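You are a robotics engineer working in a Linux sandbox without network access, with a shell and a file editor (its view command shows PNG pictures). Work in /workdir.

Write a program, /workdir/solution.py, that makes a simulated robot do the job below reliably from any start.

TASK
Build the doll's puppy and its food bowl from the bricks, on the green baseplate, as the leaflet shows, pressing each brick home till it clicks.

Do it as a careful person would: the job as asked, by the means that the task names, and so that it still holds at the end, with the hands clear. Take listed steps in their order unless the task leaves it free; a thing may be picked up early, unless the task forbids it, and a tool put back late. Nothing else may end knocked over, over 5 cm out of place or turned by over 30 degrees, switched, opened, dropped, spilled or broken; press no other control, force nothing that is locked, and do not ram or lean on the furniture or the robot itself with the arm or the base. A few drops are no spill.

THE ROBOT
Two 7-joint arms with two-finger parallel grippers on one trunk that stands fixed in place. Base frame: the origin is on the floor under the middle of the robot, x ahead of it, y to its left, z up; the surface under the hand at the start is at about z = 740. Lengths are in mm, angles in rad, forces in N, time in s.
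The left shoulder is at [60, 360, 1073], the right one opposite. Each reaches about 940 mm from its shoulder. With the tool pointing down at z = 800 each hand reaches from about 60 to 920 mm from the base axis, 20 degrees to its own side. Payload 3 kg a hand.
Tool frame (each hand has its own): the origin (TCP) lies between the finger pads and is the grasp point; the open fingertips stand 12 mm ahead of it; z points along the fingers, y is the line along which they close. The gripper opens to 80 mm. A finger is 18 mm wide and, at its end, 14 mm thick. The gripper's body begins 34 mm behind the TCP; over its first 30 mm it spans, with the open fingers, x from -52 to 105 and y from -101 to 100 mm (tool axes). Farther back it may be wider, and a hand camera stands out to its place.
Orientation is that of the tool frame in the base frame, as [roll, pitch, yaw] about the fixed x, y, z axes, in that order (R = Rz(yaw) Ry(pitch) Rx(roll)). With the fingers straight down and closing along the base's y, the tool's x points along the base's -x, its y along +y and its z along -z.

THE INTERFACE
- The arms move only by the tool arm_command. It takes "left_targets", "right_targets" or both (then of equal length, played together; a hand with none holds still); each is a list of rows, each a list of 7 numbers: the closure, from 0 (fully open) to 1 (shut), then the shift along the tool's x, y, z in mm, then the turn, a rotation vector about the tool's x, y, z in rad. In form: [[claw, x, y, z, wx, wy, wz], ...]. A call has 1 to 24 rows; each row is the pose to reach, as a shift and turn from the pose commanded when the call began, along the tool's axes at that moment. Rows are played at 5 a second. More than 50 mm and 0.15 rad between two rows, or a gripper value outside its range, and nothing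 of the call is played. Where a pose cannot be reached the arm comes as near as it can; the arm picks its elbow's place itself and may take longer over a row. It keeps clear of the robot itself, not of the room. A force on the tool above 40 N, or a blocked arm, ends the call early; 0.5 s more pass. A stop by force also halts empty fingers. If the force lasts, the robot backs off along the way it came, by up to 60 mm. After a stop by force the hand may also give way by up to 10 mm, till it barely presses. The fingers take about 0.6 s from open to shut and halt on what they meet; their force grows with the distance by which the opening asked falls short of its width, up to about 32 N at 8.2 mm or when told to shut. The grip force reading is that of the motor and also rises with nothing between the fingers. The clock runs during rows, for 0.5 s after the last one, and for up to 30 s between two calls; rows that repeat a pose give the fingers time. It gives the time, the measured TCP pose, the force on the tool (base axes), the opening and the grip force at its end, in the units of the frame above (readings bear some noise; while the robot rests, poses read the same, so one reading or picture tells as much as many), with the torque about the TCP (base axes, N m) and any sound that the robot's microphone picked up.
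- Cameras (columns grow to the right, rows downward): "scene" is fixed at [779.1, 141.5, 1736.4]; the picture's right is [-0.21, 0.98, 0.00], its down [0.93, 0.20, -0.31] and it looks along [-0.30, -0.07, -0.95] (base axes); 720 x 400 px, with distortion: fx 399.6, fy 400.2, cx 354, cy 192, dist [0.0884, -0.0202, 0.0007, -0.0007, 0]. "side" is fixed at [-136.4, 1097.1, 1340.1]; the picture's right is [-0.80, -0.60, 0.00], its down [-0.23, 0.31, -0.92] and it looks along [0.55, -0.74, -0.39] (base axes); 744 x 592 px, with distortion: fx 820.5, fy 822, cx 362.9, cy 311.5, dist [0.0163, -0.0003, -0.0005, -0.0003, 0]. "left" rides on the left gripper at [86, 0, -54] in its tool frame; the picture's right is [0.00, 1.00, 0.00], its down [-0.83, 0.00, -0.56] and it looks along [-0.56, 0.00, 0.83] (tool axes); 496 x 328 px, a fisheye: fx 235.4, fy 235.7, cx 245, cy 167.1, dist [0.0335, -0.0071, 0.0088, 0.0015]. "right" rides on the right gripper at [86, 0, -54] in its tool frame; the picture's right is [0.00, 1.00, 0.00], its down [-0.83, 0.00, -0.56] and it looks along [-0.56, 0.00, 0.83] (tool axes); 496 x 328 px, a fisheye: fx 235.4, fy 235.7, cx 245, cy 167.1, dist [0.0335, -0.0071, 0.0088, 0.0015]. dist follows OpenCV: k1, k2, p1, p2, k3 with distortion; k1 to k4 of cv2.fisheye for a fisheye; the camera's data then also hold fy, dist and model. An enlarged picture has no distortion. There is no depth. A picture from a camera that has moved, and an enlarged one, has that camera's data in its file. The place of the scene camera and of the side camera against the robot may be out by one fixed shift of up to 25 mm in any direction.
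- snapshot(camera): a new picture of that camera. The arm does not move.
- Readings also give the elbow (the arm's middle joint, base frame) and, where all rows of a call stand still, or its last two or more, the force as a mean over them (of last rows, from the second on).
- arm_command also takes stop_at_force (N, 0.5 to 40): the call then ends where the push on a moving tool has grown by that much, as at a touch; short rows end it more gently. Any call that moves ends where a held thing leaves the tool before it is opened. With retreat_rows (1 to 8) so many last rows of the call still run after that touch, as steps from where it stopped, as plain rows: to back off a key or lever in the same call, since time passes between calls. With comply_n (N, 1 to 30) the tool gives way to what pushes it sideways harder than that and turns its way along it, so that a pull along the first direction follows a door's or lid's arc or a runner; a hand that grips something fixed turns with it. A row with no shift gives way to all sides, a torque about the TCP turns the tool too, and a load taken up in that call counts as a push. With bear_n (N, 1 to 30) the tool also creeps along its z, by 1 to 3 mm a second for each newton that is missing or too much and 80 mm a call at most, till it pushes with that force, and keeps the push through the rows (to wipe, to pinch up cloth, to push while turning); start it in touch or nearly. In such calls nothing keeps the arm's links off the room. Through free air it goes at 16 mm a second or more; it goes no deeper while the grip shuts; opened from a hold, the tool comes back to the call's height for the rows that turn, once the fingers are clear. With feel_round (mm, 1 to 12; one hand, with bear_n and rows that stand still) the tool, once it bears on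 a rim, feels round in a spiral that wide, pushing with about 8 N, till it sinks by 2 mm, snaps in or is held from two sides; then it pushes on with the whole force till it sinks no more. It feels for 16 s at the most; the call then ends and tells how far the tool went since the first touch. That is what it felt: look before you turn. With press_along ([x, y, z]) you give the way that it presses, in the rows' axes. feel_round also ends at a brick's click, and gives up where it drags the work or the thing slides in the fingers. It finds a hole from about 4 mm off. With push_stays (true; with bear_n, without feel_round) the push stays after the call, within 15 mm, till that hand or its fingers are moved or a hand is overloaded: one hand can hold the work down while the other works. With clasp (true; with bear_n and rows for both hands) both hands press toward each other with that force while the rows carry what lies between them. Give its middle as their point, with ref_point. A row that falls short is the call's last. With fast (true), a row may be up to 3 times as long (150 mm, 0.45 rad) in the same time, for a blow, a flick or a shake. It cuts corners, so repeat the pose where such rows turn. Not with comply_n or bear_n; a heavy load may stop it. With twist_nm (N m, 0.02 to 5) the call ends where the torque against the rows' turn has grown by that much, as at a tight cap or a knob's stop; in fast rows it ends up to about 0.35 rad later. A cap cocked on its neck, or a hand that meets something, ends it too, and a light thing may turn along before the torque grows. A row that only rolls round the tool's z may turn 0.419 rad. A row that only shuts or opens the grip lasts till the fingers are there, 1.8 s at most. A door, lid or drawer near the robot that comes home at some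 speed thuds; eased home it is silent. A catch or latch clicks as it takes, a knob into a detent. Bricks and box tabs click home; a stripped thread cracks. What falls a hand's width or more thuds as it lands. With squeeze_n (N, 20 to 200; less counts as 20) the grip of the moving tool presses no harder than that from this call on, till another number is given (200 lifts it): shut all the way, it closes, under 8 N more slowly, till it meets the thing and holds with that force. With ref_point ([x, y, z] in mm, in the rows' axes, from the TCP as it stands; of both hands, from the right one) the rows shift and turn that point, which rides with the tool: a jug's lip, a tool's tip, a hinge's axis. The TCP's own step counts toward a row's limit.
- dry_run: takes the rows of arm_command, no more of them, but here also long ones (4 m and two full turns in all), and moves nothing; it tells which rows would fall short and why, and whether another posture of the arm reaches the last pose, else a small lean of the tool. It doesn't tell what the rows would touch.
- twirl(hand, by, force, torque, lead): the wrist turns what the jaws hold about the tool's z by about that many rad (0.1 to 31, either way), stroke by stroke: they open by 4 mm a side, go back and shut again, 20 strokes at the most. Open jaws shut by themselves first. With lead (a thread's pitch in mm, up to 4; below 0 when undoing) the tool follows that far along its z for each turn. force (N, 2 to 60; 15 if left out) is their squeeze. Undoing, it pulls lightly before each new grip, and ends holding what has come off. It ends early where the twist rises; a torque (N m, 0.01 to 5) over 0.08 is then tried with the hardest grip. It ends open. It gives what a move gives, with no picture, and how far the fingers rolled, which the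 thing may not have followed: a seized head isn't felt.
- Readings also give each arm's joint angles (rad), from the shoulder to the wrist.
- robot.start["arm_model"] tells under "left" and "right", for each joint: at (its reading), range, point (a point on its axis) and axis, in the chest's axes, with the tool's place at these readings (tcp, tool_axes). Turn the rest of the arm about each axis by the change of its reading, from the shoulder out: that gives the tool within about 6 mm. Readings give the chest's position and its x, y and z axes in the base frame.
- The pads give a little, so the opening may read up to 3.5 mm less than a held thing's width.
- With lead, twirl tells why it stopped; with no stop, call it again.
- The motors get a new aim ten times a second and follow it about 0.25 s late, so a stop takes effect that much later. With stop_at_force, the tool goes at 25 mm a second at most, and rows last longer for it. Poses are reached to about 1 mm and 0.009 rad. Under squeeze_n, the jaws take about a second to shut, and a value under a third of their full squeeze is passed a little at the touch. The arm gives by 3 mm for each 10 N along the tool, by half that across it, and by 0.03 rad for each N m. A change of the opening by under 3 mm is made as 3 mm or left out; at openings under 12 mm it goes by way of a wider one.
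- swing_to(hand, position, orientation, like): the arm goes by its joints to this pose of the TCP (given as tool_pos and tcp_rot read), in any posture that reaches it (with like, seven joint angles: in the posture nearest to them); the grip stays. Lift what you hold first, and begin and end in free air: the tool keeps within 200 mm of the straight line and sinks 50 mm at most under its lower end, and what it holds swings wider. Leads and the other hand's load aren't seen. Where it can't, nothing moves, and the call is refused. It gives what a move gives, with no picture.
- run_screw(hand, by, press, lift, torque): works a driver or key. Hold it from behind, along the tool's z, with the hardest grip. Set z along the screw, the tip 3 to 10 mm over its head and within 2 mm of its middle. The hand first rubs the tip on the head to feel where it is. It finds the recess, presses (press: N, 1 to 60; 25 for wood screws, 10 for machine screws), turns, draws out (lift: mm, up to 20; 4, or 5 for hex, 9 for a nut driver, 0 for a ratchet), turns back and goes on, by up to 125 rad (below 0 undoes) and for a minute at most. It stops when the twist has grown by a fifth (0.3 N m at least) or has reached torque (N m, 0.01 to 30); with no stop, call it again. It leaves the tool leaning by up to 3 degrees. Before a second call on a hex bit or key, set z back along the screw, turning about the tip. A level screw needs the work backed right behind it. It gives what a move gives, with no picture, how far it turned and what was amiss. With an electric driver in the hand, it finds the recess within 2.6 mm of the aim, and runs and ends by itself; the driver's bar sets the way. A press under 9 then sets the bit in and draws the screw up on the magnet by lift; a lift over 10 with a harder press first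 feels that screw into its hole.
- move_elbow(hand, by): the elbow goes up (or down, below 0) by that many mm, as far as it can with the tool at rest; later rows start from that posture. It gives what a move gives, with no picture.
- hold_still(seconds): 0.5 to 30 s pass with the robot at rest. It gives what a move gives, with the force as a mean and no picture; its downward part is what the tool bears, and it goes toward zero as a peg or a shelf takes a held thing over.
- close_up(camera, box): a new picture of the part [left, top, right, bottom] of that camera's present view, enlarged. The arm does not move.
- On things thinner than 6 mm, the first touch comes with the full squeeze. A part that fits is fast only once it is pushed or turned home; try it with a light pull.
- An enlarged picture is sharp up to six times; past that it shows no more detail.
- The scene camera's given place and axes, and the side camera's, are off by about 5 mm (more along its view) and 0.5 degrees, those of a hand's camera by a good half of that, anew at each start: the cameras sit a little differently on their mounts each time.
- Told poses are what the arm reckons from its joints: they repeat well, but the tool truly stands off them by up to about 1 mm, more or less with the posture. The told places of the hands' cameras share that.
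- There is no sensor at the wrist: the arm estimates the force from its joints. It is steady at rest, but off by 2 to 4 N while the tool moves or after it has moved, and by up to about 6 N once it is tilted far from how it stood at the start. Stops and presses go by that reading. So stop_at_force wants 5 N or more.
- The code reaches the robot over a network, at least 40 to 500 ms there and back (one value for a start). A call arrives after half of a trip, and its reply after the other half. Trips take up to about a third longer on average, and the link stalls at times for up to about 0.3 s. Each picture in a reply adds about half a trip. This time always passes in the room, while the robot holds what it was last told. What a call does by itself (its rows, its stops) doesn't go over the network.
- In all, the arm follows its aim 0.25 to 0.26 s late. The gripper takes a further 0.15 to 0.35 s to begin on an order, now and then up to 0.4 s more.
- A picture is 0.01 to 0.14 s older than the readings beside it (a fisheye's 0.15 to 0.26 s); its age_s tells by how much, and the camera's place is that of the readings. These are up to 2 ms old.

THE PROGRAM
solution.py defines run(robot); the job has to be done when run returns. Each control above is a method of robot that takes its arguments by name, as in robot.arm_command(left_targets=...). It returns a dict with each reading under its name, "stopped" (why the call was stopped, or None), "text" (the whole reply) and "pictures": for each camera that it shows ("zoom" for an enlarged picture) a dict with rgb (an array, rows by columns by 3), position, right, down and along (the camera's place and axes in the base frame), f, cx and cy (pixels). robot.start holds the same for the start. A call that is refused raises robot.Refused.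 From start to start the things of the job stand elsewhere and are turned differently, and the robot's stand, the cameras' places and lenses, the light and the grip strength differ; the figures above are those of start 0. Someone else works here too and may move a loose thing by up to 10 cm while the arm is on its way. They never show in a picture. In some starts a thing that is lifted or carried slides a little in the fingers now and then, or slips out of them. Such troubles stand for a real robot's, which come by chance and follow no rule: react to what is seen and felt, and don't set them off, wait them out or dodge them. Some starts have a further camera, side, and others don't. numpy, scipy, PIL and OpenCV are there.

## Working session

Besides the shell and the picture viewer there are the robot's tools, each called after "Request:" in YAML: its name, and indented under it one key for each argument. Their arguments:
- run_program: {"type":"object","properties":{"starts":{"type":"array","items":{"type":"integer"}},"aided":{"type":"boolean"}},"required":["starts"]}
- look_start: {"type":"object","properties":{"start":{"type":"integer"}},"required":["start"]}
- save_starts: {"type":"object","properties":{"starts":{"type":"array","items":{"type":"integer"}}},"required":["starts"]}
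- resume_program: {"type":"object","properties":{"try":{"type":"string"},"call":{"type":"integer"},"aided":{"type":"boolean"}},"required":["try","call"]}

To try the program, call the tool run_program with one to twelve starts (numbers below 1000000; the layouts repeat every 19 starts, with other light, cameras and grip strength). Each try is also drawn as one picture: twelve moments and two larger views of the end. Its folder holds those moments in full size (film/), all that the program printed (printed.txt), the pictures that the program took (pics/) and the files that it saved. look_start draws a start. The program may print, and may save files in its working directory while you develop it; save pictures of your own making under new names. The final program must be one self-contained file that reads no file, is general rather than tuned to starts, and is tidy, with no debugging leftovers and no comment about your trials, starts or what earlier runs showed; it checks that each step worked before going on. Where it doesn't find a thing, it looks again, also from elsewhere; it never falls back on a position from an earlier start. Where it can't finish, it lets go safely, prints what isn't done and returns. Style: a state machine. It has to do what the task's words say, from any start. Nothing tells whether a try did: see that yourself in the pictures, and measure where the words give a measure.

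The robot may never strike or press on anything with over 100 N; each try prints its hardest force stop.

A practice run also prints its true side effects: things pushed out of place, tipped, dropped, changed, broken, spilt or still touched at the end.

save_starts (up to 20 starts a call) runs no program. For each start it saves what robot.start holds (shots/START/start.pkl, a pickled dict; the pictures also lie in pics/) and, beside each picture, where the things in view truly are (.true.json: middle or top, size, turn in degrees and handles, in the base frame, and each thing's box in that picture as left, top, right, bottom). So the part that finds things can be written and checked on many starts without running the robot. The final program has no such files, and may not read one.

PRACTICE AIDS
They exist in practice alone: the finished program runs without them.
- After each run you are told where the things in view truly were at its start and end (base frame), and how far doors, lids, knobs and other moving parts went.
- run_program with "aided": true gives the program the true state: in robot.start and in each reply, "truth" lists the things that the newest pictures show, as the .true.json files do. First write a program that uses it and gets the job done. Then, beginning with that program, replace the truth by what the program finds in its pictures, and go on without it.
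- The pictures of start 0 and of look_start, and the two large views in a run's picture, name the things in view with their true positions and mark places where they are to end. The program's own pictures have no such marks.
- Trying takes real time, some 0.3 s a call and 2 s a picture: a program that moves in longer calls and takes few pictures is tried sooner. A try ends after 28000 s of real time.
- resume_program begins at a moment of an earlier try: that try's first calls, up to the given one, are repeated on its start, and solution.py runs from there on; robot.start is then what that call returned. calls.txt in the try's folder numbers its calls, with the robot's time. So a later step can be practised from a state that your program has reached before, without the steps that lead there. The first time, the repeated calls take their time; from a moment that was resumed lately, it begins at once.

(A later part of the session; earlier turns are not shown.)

View /workdir/runs/034_start52/film.png

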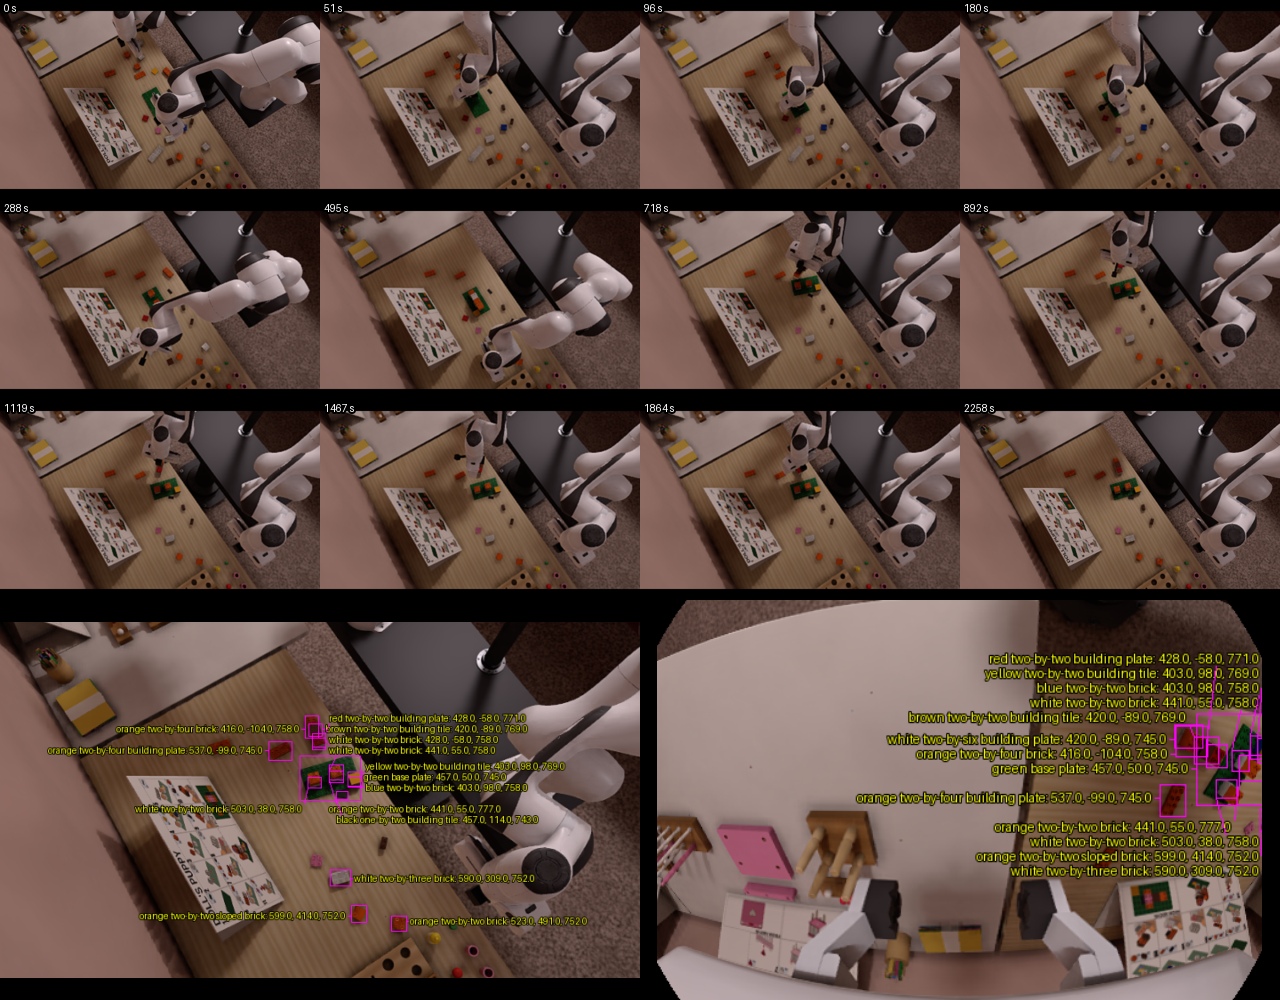

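```bash
cd /workdir; cat src/f_builder.py
```

```text
# ---------------------------------------------------------------- the state machine

SURVEY_HEIGHT = TABLE + 320
SURVEY_SHIFTS = [(0, 0), (50, -110), (-30, 110)]
HOVER, PERCHED = 5.3, 4.2   # a piece's height over its seat: just clear of the studs, and resting on them
STIFFNESS = 2.0             # N of push for each mm by which the aim is lowered
MOST_ATTEMPTS = 6           # at pressing one piece home before it is set down and taken anew
MOST_DETOURS = 40           # troubles, pushes and set-downs in all


class State(Enum):
    CALIBRATE = auto()   # find each camera's place on its hand
    SURVEY = auto()      # look over the whole table
    HUNT = auto()        # look closely for a missing piece
    CHOOSE = auto()      # plan the next move, in the leaflet's order
    REACH = auto()       # go to the piece and check that it is still there
    SLIDE = auto()       # push a hemmed-in piece into the open
    GRASP = auto()       # take the piece
    SET_DOWN = auto()    # leave it where it can be taken better
    APPROACH = auto()    # carry it over its seat and check the baseplate
    ALIGN = auto()       # line it up with the studs
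    PRESS = auto()       # press it till it clicks
    RELEASE = auto()     # let go and rise
    VERIFY = auto()      # check that it sits on its seat and has clicked
    TAMP = auto()        # press it again from above
    RECOVER = auto()     # back off and look at what has changed
    FINISH = auto()      # let go, take the hands away and report
    DONE = auto()


class Builder:
    """Each state is a method of the same name that does one step and returns the next state."""

    def __init__(self, robot):
        self.robot, self.heard, self.state = robot, Counter(), State.CALIBRATE
        self.hands = [Hand(robot, side, self.heard) for side in ("left", "right")]
        self.table = Table(self.hands)
        self.job = self.sighting = None
        self.suspects = []
        self.taken = self.held = self.target = None
        self.surveys = self.detours = self.attempts = self.tamps = 0
        self.joints_before = None
        self.skew = 0.0

    def run(self):
        while self.state is not State.DONE:
            step = self.state.name.lower()
            try:
                self.state = getattr(self, step)()
            except Exception as trouble:
                print(f"{step}: {trouble}")
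                self.detours += 1
                self.state = self.state_after_trouble()

    def state_after_trouble(self):
        if self.state is State.FINISH:
            return State.DONE
        return State.FINISH if self.detours > MOST_DETOURS + 3 else State.RECOVER

    @property
    def joints(self):
        """How many pieces are fast: each clicks as it goes home and pops if it comes loose."""
        return self.heard["click"] - self.heard["pop"]

    @property
    def clicked(self):
        """Whether the piece in work has clicked home."""
        return self.joints_before is not None and self.joints > self.joints_before

    @property
    def all_fast(self):
        """Whether it has, and so has anything that came loose under it and can be pressed through it."""
        return self.clicked and (self.job.seat.overhanging or self.joints > len(self.table.built))

    # ------------------------------------------------------------ moving and looking

    @property
    def load(self):
        return None if self.held is None else (self.job.piece.kind.shape, self.held)

    def park(self, hand):
        if np.linalg.norm(offset(hand.pose, hand.rest)[:3]) > 20:
            hand.move(*self.table.way(hand, hand.rest, self.load))
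        hand.untwist()

    def travel(self, hand, target):
        for other in self.hands:
            if other is not hand or hand.elbow_drift > 1.2:
                self.park(other)
        hand.move(*self.table.way(hand, target, self.load))
        hand.raise_elbow()

    def scan(self, hand, station, low, high):
        """Looks down on a rectangle of the table from above a station (x, y)."""
        self.travel(hand, hand.within_reach(shift(*station, SURVEY_HEIGHT) @ FINGERS_DOWN))
        plan = hand.photograph_table(np.array(low, float), np.array(high, float))
        labels = colour_labels(plan)
        if self.load and hand is self.job.hand:
            labels[cv2.dilate(silhouettes(plan, [(self.load[0], hand.pose @ self.held)]), disc(30)) > 0] = UNSEEN
        return plan, labels

    def scan_round(self, hand, pose):
        centre = pose[:2, 3]
        station = centre + [-90, 0] + SURVEY_SHIFTS[self.detours % len(SURVEY_SHIFTS)]
        return [self.scan(hand, station, centre - 210, centre + 210)]

    def look_round(self, place):
        """Pictures of a place and of what may lie over it, from several sides."""
        hand = min(self.hands, key=lambda hand: np.linalg.norm(place - hand.shoulder))
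        points = self.table.obstacles()
        top = nearby(points, shift(*place), 70)[:, 2].max(initial=TABLE)
        views = []
        for angle in np.array([-2.1, -0.7, 0.7, 2.1]) + 0.3 * (self.detours % 3 - 1):
            yaw = hand.azimuth(place) - hand.sign * ROLL_MIDDLE + angle
            for height in max(top + 55, TABLE + 110) + np.arange(0, 90, 30):
                tool = hand.within_reach(level(*place[:2], height, yaw) @ FINGERS_DOWN @ shift(x=25))
                if clearance(tool, WIDEST, points) > 20:
                    self.travel(hand, tool)
                    views.append(hand.photograph(np.array([[*place[:2], TABLE], [*place[:2], top]]), 85.0))
                    break
        return views

    def suspect(self, scans, kinds, last):
        """Notes where pieces of these kinds may lie, going by plan views and by the pose where they were last."""
        known, self.suspects = self.table.known(), []
        for kind in kinds:
            glimpses = [piece.pose[:3, 3] for piece in self.table.loose if piece.kind is kind and piece not in known]
            self.suspects += [(kind, place) for place in suspect_places(scans, kind, last[:3, 3], glimpses, known)]

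    def next_search(self):
        """The state that follows a search, going by what is still missing."""
        missing = self.table.missing()
        self.suspects = [(kind, place) for kind, place in self.suspects if kind in missing]
        if self.suspects:
            return State.HUNT
        return State.SURVEY if missing and self.surveys < len(SURVEY_SHIFTS) else State.CHOOSE

    def neighbours(self, piece):
        return [other.body for other in self.table.loose
                if other is not piece and apart(other.pose, piece.pose) < 110] + self.table.bodies()

    def look_at_piece(self, hand, piece):
        """A picture of the place where a piece is expected, and what stands there most likely."""
        view = hand.photograph(apply(piece.pose, piece.kind.shape.hull), 14.0)
        fits = [fit_piece(view, kind, piece.pose @ turn(z=angle), 7.0, self.neighbours(piece))
                for kind in KINDS if kind.colour == piece.kind.colour
                for angle in np.arange(0, kind.shape.period - 0.1, QUARTER)]
        return view, max(fits, key=lambda fit: fit.score + 0.05 * (fit.kind is piece.kind))

    def edges_of(self, piece, view, pose):
        parts = [(piece.kind.shape, np.eye(4))]
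        return visible_edges(view, parts, pose, self.neighbours(piece))

    def look_at_baseplate(self, hand):
        """Corrects the baseplate's pose, which must be about what it was."""
        table = self.table
        view = hand.photograph(np.vstack([apply(at, shape.hull) for shape, at in table.bodies()]), 10.0)
        others = [(self.load[0], hand.pose @ self.held)] if self.load else []
        pose, score = fit_standing(view, table.parts(), table.base, 7.0, others)
        if score < CLEARLY or apart(best_row(view, table.parts(), pose, others), pose) > 1:
            raise Trouble("the baseplate is not where it was")
        table.base = levelled(pose, TABLE)

    def see_source(self):
        """The pose of the piece that stands between the open fingers."""
        job, kind = self.job, self.job.piece.kind
        view = job.hand.photograph(apply(job.source, kind.shape.hull), 10.0)
        edges = self.edges_of(job.piece, view, job.source)
        start = search_pose(view, edges, job.source, [2.4, 2.4, 0, 0, 0, 0], 0.4)
        source = refine_pose([self.sighting, (view, edges)], start, job.source, [2, 2, 1, 0.004, 0.004, 0.05])
        if balanced_support(view, edges, source) < 0.3:
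            raise Trouble(f"the {kind.name} is not between the fingers")
        return source

    def see_load(self, view):
        """Whether the held piece is seen; it is measured from how it was taken, unless it has slid since."""
        hand = self.job.hand
        parts = [(self.job.piece.kind.shape, self.taken)]

        def fit(pose, spread):
            edges = visible_edges(view, parts, pose, self.table.bodies())
            pose = refine_pose([(view, edges)], pose, pose, spread)
            return edges, pose, balanced_support(view, edges, pose)

        edges, pose, score = fit(hand.pose, [0.2, 0.5, 0.2, 0.008, 0.012, 0.008])
        self.held = inverse(hand.pose) @ pose @ self.taken
        shifted = np.hypot(*offset(hand.pose, pose)[[0, 2]]) > 0.8
        if shifted or score < 0.6:
            start = search_pose(view, edges, hand.pose, [6, 0, 13, 0, 0.25, 0])
            _, slid, better = fit(start, [1, 0.5, 1, 0.008, 0.03, 0.008])
            close = np.linalg.norm(offset(pose, slid) * [1, 1, 1, 40, 40, 40]) < 3
            if better - score > (0.1 if not shifted else -0.02 if close else 0.06):
                self.taken = self.held = inverse(hand.pose) @ slid @ self.taken
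                score = better
        return score > 0.3

    def see_seat(self, view, seat, pose, others):
        """The pose of a seat, from the edges of the pieces round it."""
        parts = [(shape, inverse(seat.pose) @ at) for shape, at in self.table.parts()]
        edges = visible_edges(view, parts, pose, others)
        start = search_pose(view, edges, pose, [3.0, 3.0, 0, 0, 0, 0], 0.5)
        upright = levelled(pose, TABLE + seat.pose[2, 3])
        pose = refine_pose([(view, edges)], start, upright, [2, 2, 0.6, 0.004, 0.004, 0.02])
        if balanced_support(view, edges, pose) < 0.36:
            raise Trouble("the puppy is not where it was")
        return pose

    def sight(self):
        """Measures the held piece and its seat in one picture."""
        hand, seat = self.job.hand, self.job.seat
        places = hand.pose @ self.held, self.target, raised(self.target, -BRICK)
        view = hand.photograph(np.vstack([apply(place, seat.kind.shape.hull) for place in places]), 12.0)
        if not self.see_load(view):
            raise Trouble(f"the {seat.kind.name} is not in the fingers as it should be")
        self.target = self.see_seat(view, seat, self.target, [(seat.kind.shape, hand.pose @ self.held)])

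    def misfit(self):
        """The held piece's shift and turn from its seat."""
        return offset(self.target, self.job.hand.pose @ self.held)

    def gap(self):
        """The held piece's height over its seat if it is in line with it, however far off the camera it is."""
        hand, error = self.job.hand, self.misfit()
        ray = offset(self.target, hand.pose @ hand.mount)[:3] - [0, 0, self.job.seat.kind.shape.height]
        return error[2] - ray[2] * (error[:2] @ ray[:2]) / (ray[:2] @ ray[:2])

    def over_seat(self, gap, stand_off=0.0):
        """The tool pose that holds the piece over its seat, standing off from pieces beside it."""
        aside = stand_off * self.table.open_side(self.job.seat)
        return self.target @ shift(*aside, gap) @ inverse(self.held)

    def push_home(self, idle, at_end):
        """Bears down stroke by stroke, as hard as the seat calls for; more would lever an overhang off."""
        hand, seat, pops = self.job.hand, self.job.seat, self.heard["pop"]
        stroke, hardest = (1.5, 9.5) if seat.overhanging else (4.0, 4 + 2.5 * seat.studs + 1.5 * self.attempts)
        for _ in range(9):
            lacking = hardest - (hand.push - idle)
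            if lacking < 0 or self.heard["pop"] > pops or at_end():
                break
            hand.bear_down(min(stroke, 1 + lacking / STIFFNESS))

    # ------------------------------------------------------------ the states

    def calibrate(self):
        for hand in self.hands:
            for x in (None, 520, 400):
                if x is not None:
                    hand.move(shift(x, hand.pose[1, 3], SURVEY_HEIGHT) @ FINGERS_DOWN)
                if hand.calibrate():
                    break
            else:
                print(f"the {hand.side} camera could not be checked against its fingers")
        return State.SURVEY

    def survey(self):
        dx, dy = SURVEY_SHIFTS[self.surveys % len(SURVEY_SHIFTS)]
        self.surveys += 1
        scans = []
        for hand in self.hands:
            ys = sorted([-130 * hand.sign, 660 * hand.sign])
            for x, xs in ((440, (290, 760)), (690, (560, 1050))):
                station = x + dx, (260 + dy) * hand.sign
                scans.append(self.scan(hand, station, *zip(xs, ys)))
        self.table.take_stock(scans)
        if self.table.base is None:
            print("the green baseplate was not found")
            return State.SURVEY if self.surveys < 2 * len(SURVEY_SHIFTS) else State.FINISH
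        self.table.take_surroundings(scans)
        if self.surveys > 1:
            self.suspect(scans, self.table.missing(), self.table.base)
        return self.next_search()

    def hunt(self):
        """Looks closely at a place where a missing piece may lie, in whatever pose."""
        table, (kind, place) = self.table, self.suspects.pop(0)
        views = self.look_round(place)
        piece = find_stray(views, kind, place, table.known(), table.bodies()) if len(views) > 1 else None
        if piece is not None:
            table.admit(piece)
        return self.next_search()

    def choose(self):
        self.joints_before = None
        if not self.table.open_seats or self.detours > MOST_DETOURS:
            return State.FINISH
        if self.joints < len(self.table.built) - 2:
            print("the puppy has come apart")
            return State.FINISH
        self.job = self.table.next_job()
        if self.job is not None:
            return State.REACH
        if self.surveys < 2 * len(SURVEY_SHIFTS):
            return State.SURVEY
        print(f"no {self.table.open_seats[0].kind.name} can be found and taken")
        return State.FINISH

    def reach(self):
        job, hand, table = self.job, self.job.hand, self.table
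        piece, expected, planned = job.piece, job.piece.kind, job.source
        hand.opening = job.opening
        table.tried.append(job.tool)
        self.travel(hand, drawn_back(job.tool))
        if not piece.astray:
            view, seen = self.look_at_piece(hand, piece)
            if seen.score < CLEARLY:
                table.loose.remove(piece)
                raise Trouble(f"the {expected.name} is not where it was")
            piece.kind, piece.pose, piece.score = seen.kind, seen.pose, seen.score
            job.source = seen.pose_like(planned)
            if (seen.kind is not expected or np.linalg.norm(offset(planned, job.source)[3:]) > 0.2
                    or clearance(job.tool, job.opening, table.obstacles(piece)) < 0):
                return State.CHOOSE
            self.sighting = view, self.edges_of(piece, view, job.source)
            hand.move(drawn_back(job.tool, 24))
        return State.SLIDE if job.sliding else State.GRASP

    def slide(self):
        job, hand = self.job, self.job.hand
        self.table.loose.remove(job.piece)
        self.detours += 1
        hand.touch_down(drawn_back(job.tool, 4.5), stride=6)
        hand.play(hand.route(job.tool, job.spot @ job.grip.hold, stride=4), stop_at_force=14)
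        return State.RECOVER

    def grasp(self):
        job, hand, kind = self.job, self.job.hand, self.job.piece.kind
        self.table.loose.remove(job.piece)
        hand.touch_down(job.tool)
        source = job.source if job.piece.astray else self.see_source()
        hand.set_opening(0)
        if not (hand.holding if job.piece.astray else -3.6 < hand.width - job.grip.width < 1.5):
            raise Trouble(f"the fingers did not close on the {kind.name}")
        self.table.tried.pop()
        unsquared = offset(hand.pose, source @ job.grip.hold)
        self.taken = self.held = moved(np.eye(4), unsquared * [1, 0, 1, 0, 1, 0]) @ inverse(job.grip.hold)
        self.attempts, self.tamps, self.skew = 0, 0, 0.0
        if job.piece.astray:
            hand.move(raised(hand.pose, 6), drawn_back(raised(hand.pose, 6)), stop_at_force=15)
        return State.APPROACH if job.seat else State.SET_DOWN

    def set_down(self):
        job, hand, piece = self.job, self.job.hand, self.job.piece
        if job.spot is None:
            job.spot = next(islice(self.table.set_downs(job), 5 * self.attempts, None), job.source)
        tool = job.spot @ job.grip.hold
        self.travel(hand, raised(tool, 32))
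        seen = not piece.astray and self.see_load(
            hand.photograph(apply(hand.pose @ self.held, piece.kind.shape.hull), 14.0))
        tool = raised(tool, max(0.0, TABLE + 0.4 - apply(tool @ self.held, piece.kind.shape.hull)[:, 2].min()))
        hand.touch_down(tool, short=30)
        hand.set_opening(job.opening)
        pose, self.held = hand.pose @ self.held, None
        hand.move(drawn_back(hand.pose), stride=12)
        self.detours += 1
        if seen and pose[2, 3] < TABLE + 3:
            self.table.loose.append(Piece(piece.kind, levelled(pose, TABLE), piece.score))
            return State.CHOOSE
        self.suspects = [(piece.kind, pose[:3, 3])]
        return State.HUNT

    def approach(self):
        job, hand, table = self.job, self.job.hand, self.table
        top = max(at[2, 3] + shape.top for shape, at in table.parts())
        gap = max(30.0, top + 14 - job.seat.pose[2, 3])
        self.target = table.base @ job.seat.pose
        if hand.slack(self.over_seat(0)) < 2:
            return State.SET_DOWN
        self.travel(hand, self.over_seat(gap))
        self.look_at_baseplate(hand)
        self.target = table.base @ job.seat.pose
        self.sight()
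        if room_at_seat(self.over_seat(0), job.grip, table.obstacles()) < -0.5:
            return State.SET_DOWN
        return State.ALIGN

    def align(self):
        hand, seat = self.job.hand, self.job.seat
        self.attempts += 1
        if self.attempts > MOST_ATTEMPTS:
            raise Trouble(f"the {seat.kind.name} does not go in")
        for gap, stand_off in ((BRICK + 6, 2.0), (10.0, 1.6), (HOVER, 1.2)):
            if self.misfit()[2] > gap + 3:
                hand.touch_down(self.over_seat(gap, stand_off), stride=8)
                self.sight()
        for tolerance in np.arange(0.25, 0.6, 0.04):
            wanted = self.over_seat(HOVER + max(0.0, self.skew / 1.5), 0.3) @ shift(x=self.skew)
            error = offset(wanted @ self.held, hand.pose @ self.held)
            if np.hypot(*error[:2]) + 0.7 * abs(error[5]) * max(seat.kind.shape.half) < tolerance:
                break
            hand.nudge(wanted)
        if self.table.open_side(seat).any():
            hand.sink(0.0, (self.over_seat(0, -0.5) - self.over_seat(0, 0.3))[:2, 3])
        return State.PRESS

    def press(self):
        hand = self.job.hand
        hover, idle = hand.aim, hand.push
        self.joints_before = self.joints
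        hand.sink(self.misfit()[2] - 3.0)
        self.sight()
        for _ in range(3):
            before = self.gap()
            self.push_home(idle, lambda: self.gap() < (1.5 if self.all_fast else -1.5))
            hand.bear_down(min(0.0, hand.aim[2, 3] - hand.pose[2, 3] + 1.5))
            self.sight()
            if self.all_fast or abs(self.gap()) < 1.3:
                return State.RELEASE
            if self.gap() > max(3.0, before - 0.5):
                self.skew = np.clip(1.5 * (self.misfit()[2] - PERCHED), -self.attempts, self.attempts)
                self.skew += (0, 0, 0.5, -0.5)[self.attempts % 4]
                break
        hand.sink(hand.aim[2, 3] - hover[2, 3])
        self.sight()
        return State.ALIGN

    def release(self):
        hand = self.job.hand
        hand.set_opening(self.job.grip.width + RELEASE)
        self.held = None
        hand.move(raised(hand.pose, 34), stride=12)
        return State.VERIFY

    def verify(self):
        hand, table, seat = self.job.hand, self.table, self.job.seat
        shape = seat.kind.shape
        view = hand.photograph(np.vstack([apply(raised(self.target, up), shape.hull) for up in (0, -BRICK)]), 14.0)
        self.target = self.see_seat(view, seat, self.target, [(shape, self.target)])
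        edges = visible_edges(view, [(shape, np.eye(4))], self.target, table.bodies())
        pose = refine_pose([(view, edges)], self.target, self.target, [1, 1, 1, 0.01, 0.01, 0.02], 1.5)
        error = np.linalg.norm(offset(self.target, pose)[:3]) if balanced_support(view, edges, pose) > 0.3 else np.inf
        if not self.all_fast and error < 4 and self.tamps < 2:
            return State.TAMP
        if error > 1.5:
            raise Trouble(f"the {seat.kind.name} does not sit on its seat")
        if not self.clicked:
            print(f"the {seat.kind.name} sits on its seat, but no click was heard")
        table.base = levelled(self.target @ inverse(seat.pose), TABLE)
        table.built.append(seat)
        self.surveys = 0
        return State.CHOOSE

    def tamp(self):
        """Presses a piece that is on its seat, but not yet fast, with the shut fingers."""
        hand, shape = self.job.hand, self.job.seat.kind.shape
        self.tamps += 1
        self.attempts += 1
        above = hand.pose
        on_top = self.target @ shift(*shape.crown, shape.top - tip_height(shape)) @ self.job.grip.hold
        hand.set_opening(0)
        hand.touch_down(raised(on_top, 2.0), stride=6)
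        self.push_home(hand.push, lambda: self.all_fast)
        hand.move(above, stride=6)
        hand.set_opening(self.job.grip.width + RELEASE)
        return State.VERIFY

    def recover(self):
        for hand in self.hands:
            hand.come_to_rest()
        if self.job is None:
            return State.SURVEY
        job, hand = self.job, self.job.hand
        holding = self.held is not None and hand.holding and not self.all_fast
        fallen = not holding and (self.held is not None or job.piece.astray)
        if not holding:
            self.held = None
            if hand.holding:
                hand.set_opening(hand.width + RELEASE)
        if self.all_fast and job.seat in self.table.open_seats:
            self.table.built.append(job.seat)
        self.joints_before, last = None, hand.pose
        if last[2, 3] < SURVEY_HEIGHT - 60:
            hand.move(raised(last, 35) if holding else drawn_back(raised(last, 3), 32))
        scans = self.scan_round(hand, last)
        if fallen:
            self.table.locate_baseplate(scans)
        else:
            self.table.take_stock(scans)
        if not holding:
            self.suspect(scans, [job.piece.kind], last)
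            return self.next_search()
        self.attempts, job.spot = self.attempts + 1, None
        return State.APPROACH if job.seat and self.attempts < 4 else State.SET_DOWN

    def finish(self):
        for hand in self.hands:
            with suppress(Trouble, self.robot.Refused):
                if self.held is not None and hand is self.job.hand:
                    hand.touch_down(raised(hand.pose, TABLE - hand.pose[2, 3]), np.inf, stride=2.5)
                    hand.set_opening(hand.width + RELEASE)
                    self.held = None
                    hand.move(drawn_back(hand.pose))
            with suppress(Trouble, self.robot.Refused):
                self.park(hand)
        for seat in self.table.open_seats:
            print(f"not done: step {seat.step}, {seat.kind.name}")
        if self.joints < len(self.table.built):
            print(f"not done: {len(self.table.built) - self.joints} of the pieces did not click home")
        return State.DONE


def run(robot):
    Builder(robot).run()
```

```bash
cd /workdir; cat src/d_arm.py; head -c 1500 runs/034_start52/calls.txt; ls runs/034_start52/pics | wc -l; ls runs/034_start52/film
```

```text
# ---------------------------------------------------------------- the arms

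UPPER_ARM, FOREARM, WRIST_BEHIND, WRIST_ASIDE = 326.5, 392.5, 207.0, 88.0
LEAST_BEND = -0.24
ROLL_MIDDLE, ROLL_SPAN = 0.785, 2.865
ROWS_PER_CALL, ROW_SHIFT, ROW_TURN, FINEST_TURN = 24, 42.0, 0.13, 0.0055
RESTING_JOINTS = [-0.41, -0.63, 0.0, 2.69, 0.0, 1.09, -0.41]
OUTWARD_YIELD = 0.12   # mm away from the shoulder for each mm that the arm gives under a push


class Trouble(Exception):
    """A step did not work out."""


def camera_pose(picture):
    left, _, right = np.linalg.svd(np.stack([picture["right"], picture["down"], picture["along"]], 1))
    pose = shift(*picture["position"])
    pose[:3, :3] = left @ right
    return pose


class Hand:
    """One arm with its gripper and its camera; pose is where the tool is, aim where it was sent."""

    def __init__(self, robot, side, heard):
        self.robot, self.side, self.heard = robot, side, heard
        self.sign = 1 if side == "left" else -1
        self.shoulder = np.array([60.0, 360.0 * self.sign, 1073.0])
        self.rest = shift(380, 500 * self.sign, 1060) @ FINGERS_DOWN
        self.opening = WIDEST
        self.note(robot.start)
        self.aim = self.pose
        self.lens = robot.start["pictures"][side]
        self.mount = inverse(self.pose) @ camera_pose(self.lens)

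    def note(self, reply):
        self.pose = shift(*reply[self.side + "_tool_pos"])
        self.pose[:3, :3] = Rotation.from_euler("xyz", reply[self.side + "_tcp_rot"]).as_matrix()
        self.width = reply[self.side + "_width"]
        self.push = reply[self.side + "_wrist_force"][2]
        self.elbow_drift = abs(reply[self.side + "_joint angles"][2])
        self.listen(reply)

    def listen(self, reply):
        sounds = " ".join(line for line in reply["text"].splitlines() if line.startswith("heard"))
        self.heard.update({sound: sounds.count(sound) for sound in ("click", "pop")})

    @property
    def holding(self):
        return self.opening == 0 and self.width > 3

    def azimuth(self, point):
        return np.arctan2(point[1] - self.shoulder[1], point[0] - self.shoulder[0])

    def roll(self, pose):
        """How far the last joint stands from the middle of its range in a pose."""
        x, y, _ = ((self.shoulder - pose[:3, 3]) * [1, 1, pose[2, 2] ** 4]) @ pose[:3, :3]
        return wrap(np.arctan2(y, x) + self.sign * ROLL_MIDDLE)

    def slack(self, pose):
        """How far a pose lies inside the arm's reach and the ranges of its wrist, in mm."""
        x, y, z = apply(inverse(pose), self.shoulder)
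        aside, behind = np.hypot(x, y) - WRIST_ASIDE, -z - WRIST_BEHIND
        stretch = np.hypot(aside, behind)
        cosine = (stretch ** 2 + FOREARM ** 2 - UPPER_ARM ** 2) / (2 * stretch * FOREARM)
        bend = np.arctan2(aside, behind) - np.arccos(min(cosine, 1.0))
        return min(UPPER_ARM + FOREARM - stretch, stretch - 220, 200 * (bend - LEAST_BEND),
                   200 * (ROLL_SPAN - 0.15 - abs(self.roll(pose))))

    def side_lean(self, pose):
        """How far the tool leans out of the arm's own plane; the elbow has to swing out for that."""
        return abs((turn(z=-self.azimuth(pose[:3, 3])) @ pose)[1, 2])

    def within_reach(self, pose):
        """The pose, drawn toward the arm's easy range as far as need be."""
        for _ in range(15):
            if self.slack(pose) < 20:
                pose = shift(*0.1 * ([480, 200 * self.sign] - pose[:2, 3])) @ pose
        return pose

    def line(self, start, end, stride=ROW_SHIFT):
        """Poses on a straight line, turning the way that keeps the last joint in its range."""
        a, b = start[:3, 3], end[:3, 3]
        swing = self.azimuth(b) - self.azimuth(a)
        spin = self.roll(end) - self.roll(start)
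        spin += wrap(heading(end) - heading(start) - swing - spin)
        tilt = offset(turn(z=swing + spin) @ start, end)[3:]
        count = np.linalg.norm(b - a) / stride
        count = int(max(count, (abs(spin) + 1.5 * abs(swing) + np.linalg.norm(tilt)) / ROW_TURN)) + 1
        poses = []
        for part in np.arange(1, count + 1) / count:
            point = a + part * (b - a)
            pose = turn(z=self.azimuth(point) - self.azimuth(a) + part * spin) @ start @ turn(*(part * tilt))
            pose[:3, 3] = point
            poses.append(pose)
        return poses

    def route(self, *stops, stride=ROW_SHIFT):
        """Poses through the given stops, with a short rest at each."""
        poses = []
        for start, end in zip((self.aim, *stops), stops):
            poses += self.line(start, end, stride) + [end]
        return poses

    def play(self, poses, **options):
        for first in range(0, len(poses), ROWS_PER_CALL):
            part = poses[first:first + ROWS_PER_CALL]
            rows = [[1 - self.opening / WIDEST, *map(float, offset(self.aim, pose))] for pose in part]
            reply = self.robot.arm_command(**{self.side + "_targets": rows}, **options)
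            self.note(reply)
            self.aim = self.pose if reply["stopped"] else part[-1]
            if reply["stopped"]:
                raise Trouble(f"the {self.side} hand was {reply['stopped']}")

    def move(self, *stops, stride=ROW_SHIFT, **options):
        """Goes through free air and makes sure of having got to the last stop."""
        self.play(self.route(*stops, stride=stride), **options)
        if self.misses(stops[-1]):
            self.aim = self.pose
            self.raise_elbow()
            self.play(self.route(stops[-1]), stop_at_force=10)
        if self.misses(stops[-1]):
            self.aim = self.pose
            raise Trouble(f"the {self.side} hand fell short")
        self.aim = moved(self.aim, offset(self.aim, self.pose) / 2)

    def misses(self, pose):
        return np.linalg.norm(offset(self.pose, pose) * [1, 1, 1, 100, 100, 100]) > 5

    def come_to_rest(self):
        self.note(self.robot.hold_still(seconds=0.5))
        self.aim = self.pose

    def raise_elbow(self):
        """Undoes the elbow's sideways drift, which would in time run the shoulder into its stop."""
        if self.elbow_drift > 0.45:
            self.note(self.robot.move_elbow(hand=self.side, by=200))
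            self.aim = self.pose

    def untwist(self):
        """Brings the resting arm back into its natural posture, if there is a way."""
        self.raise_elbow()
        if self.elbow_drift > 0.5:
            angles = Rotation.from_matrix(self.rest[:3, :3]).as_euler("xyz")
            with suppress(self.robot.Refused):
                self.note(self.robot.swing_to(hand=self.side, position=self.rest[:3, 3].tolist(),
                                              orientation=angles.tolist(), like=RESTING_JOINTS))
            self.aim = self.pose

    def nudge(self, wanted):
        """Corrects the aim by what the pose is off; turns finer than the arm's steps are left out."""
        error = offset(self.pose, wanted)
        error[3:] *= np.abs(error[3:]) > FINEST_TURN
        self.play([moved(self.aim, error)] * 2)

    def sink(self, depth, aside=(0.0, 0.0)):
        """Lowers the aim slowly; against something, the arm's give makes this a push."""
        self.play(self.route(shift(*aside, -depth) @ self.aim, stride=2.0))

    def bear_down(self, depth):
        """Pushes harder, or eases off, making up for the way the arm yields outward under load."""
        azimuth = self.azimuth(self.pose[:3, 3])
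        self.sink(depth, -OUTWARD_YIELD * depth * np.array([np.cos(azimuth), np.sin(azimuth)]))

    def touch_down(self, pose, short=2.5, stride=ROW_SHIFT):
        """Goes slowly to a pose next to something, and is content with a touch that far short of it."""
        try:
            self.move(pose, stride=stride, stop_at_force=9)
        except Trouble:
            if np.linalg.norm(offset(self.pose, pose)[:3]) > short:
                raise

    def set_opening(self, opening):
        self.opening = float(np.clip(opening, 0, WIDEST))
        self.play([self.aim])

    def fisheye_pixels(self, points):
        x, y, z = apply(inverse(self.pose @ self.mount), points).T
        aside = np.hypot(x, y) + 1e-9
        angle = np.arctan2(aside, z)
        bent = angle * (1 + sum(k * angle ** (2 * n) for n, k in enumerate(self.lens["dist"], 1)))
        return np.c_[self.lens["cx"] + self.lens["f"] * bent * x / aside,
                     self.lens["cy"] + self.lens["fy"] * bent * y / aside]

    def photograph(self, points, margin=0.0):
        """An enlarged picture that shows the points and a margin (mm) round them."""
        pixels = self.fisheye_pixels(points)
        distance = np.linalg.norm(np.mean(points, axis=0) - (self.pose @ self.mount)[:3, 3])
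        border = margin * self.lens["f"] / distance
        size = np.array(self.lens["rgb"].shape[1::-1])
        low = np.clip(pixels.min(0) - border, 0, size - 30)
        high = np.clip(pixels.max(0) + border, low + 30, size)
        reply = self.robot.close_up(camera=self.side, box=[*map(float, low), *map(float, high)])
        self.listen(reply)
        picture = reply["pictures"]["zoom"]
        centre = picture["cx"], picture["cy"]
        return View(picture["rgb"], self.pose @ self.mount, picture["f"], centre, (self.pose, self.width))

    def photograph_table(self, low, high):
        """A plan view of a rectangle of the table, from as many pictures as it takes to be sharp."""
        cuts = [np.linspace(a, b, int(np.ceil((b - a) / 270)) + 1) for a, b in zip(low, high)]
        views = []
        for xs, ys in product(*(list(zip(cut, cut[1:])) for cut in cuts)):
            tile = list(product(np.linspace(*xs, 3), np.linspace(*ys, 3), [TABLE]))
            views.append(self.photograph(np.array(tile), 6.0))
        return plan_view(views, low, high)

    def calibrate(self):
        """Corrects the camera's place on the hand by how it sees the finger pads."""
        sightings = []
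        for opening in (WIDEST, WIDEST / 2):
            self.set_opening(opening)
            edges = pad_edges(self.width)
            sightings.append((self.photograph(apply(self.pose, edges.points), 14.0), edges))
        seen = search_pose(*sightings[-1], self.pose, [10, 10, 10, 0, 0, 0], 1.0)
        for window in (1.5, 0.6):
            seen = refine_pose(sightings, seen, self.pose, [5, 5, 5, 0.006, 0.006, 0.006], window)
        if min(support(view, edges, seen) for view, edges in sightings) < 0.45:
            return False
        self.mount = inverse(seen) @ self.pose @ self.mount
        return True


1 0.8 s arm_command
2 1.0 s close_up
3 2.3 s arm_command
4 2.5 s close_up
5 3.6 s arm_command
6 3.8 s close_up
7 5.3 s arm_command
8 5.4 s close_up
9 9.8 s arm_command
10 11.4 s arm_command
11 11.6 s close_up
12 11.8 s close_up
13 12.1 s close_up
14 12.3 s close_up
15 12.5 s close_up
16 12.8 s close_up
17 15.3 s arm_command
18 15.5 s close_up
19 15.7 s close_up
20 15.9 s close_up
21 16.2 s close_up
22 16.4 s close_up
23 16.7 s close_up
24 20.1 s arm_command
25 23.6 s arm_command
26 23.7 s close_up
27 23.9 s close_up
28 24.2 s close_up
29 24.4 s close_up
30 24.7 s close_up
31 24.9 s close_up
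32 27.5 s arm_command
33 27.7 s close_up
34 27.9 s close_up
35 28.1 s close_up
36 28.4 s close_up
37 28.6 s close_up
38 28.9 s close_up
39 40.4 s arm_command
40 40.6 s close_up
41 41.9 s arm_command
42 43.8 s arm_command
43 43.9 s close_up
44 45.8 s arm_command
45 49.7 s arm_command
46 49.8 s close_up
47 50.2 s close_up
48 51.4 s arm_command
49 51.5 s close_up
50 53.1 s arm_command
51 53.3 s close_up
52 54.5 s arm_command
53 54.6 s close_up
54 55.8 s arm_command
55 56.9 s arm_command
56 57.9 s arm_command
57 59.0 s arm_command
58 60.0 s arm_command
59 61.1 s arm_command
60 62.1 s arm_command
61 63.2 s arm_command
62 64.2 s arm_command
63 65.5 s arm_command
64 65.6 s close_up
65 67.2 s arm_command
66 68.7 s arm_command
67 70.2 s arm_command
68 70.3 s close_up
69 71.7 s arm_command
70 73.2 s arm_command
71 73.3 s close_up
72 78.9 s arm_command
73 79.1 s close_up
74 80.4 s arm_command
75 82.3660
00_0s.png
01_51s.png
02_96s.png
03_180s.png
04_288s.png
05_495s.png
06_718s.png
07_892s.png
08_1119s.png
09_1467s.png
10_1864s.png
11_2258s.png
```

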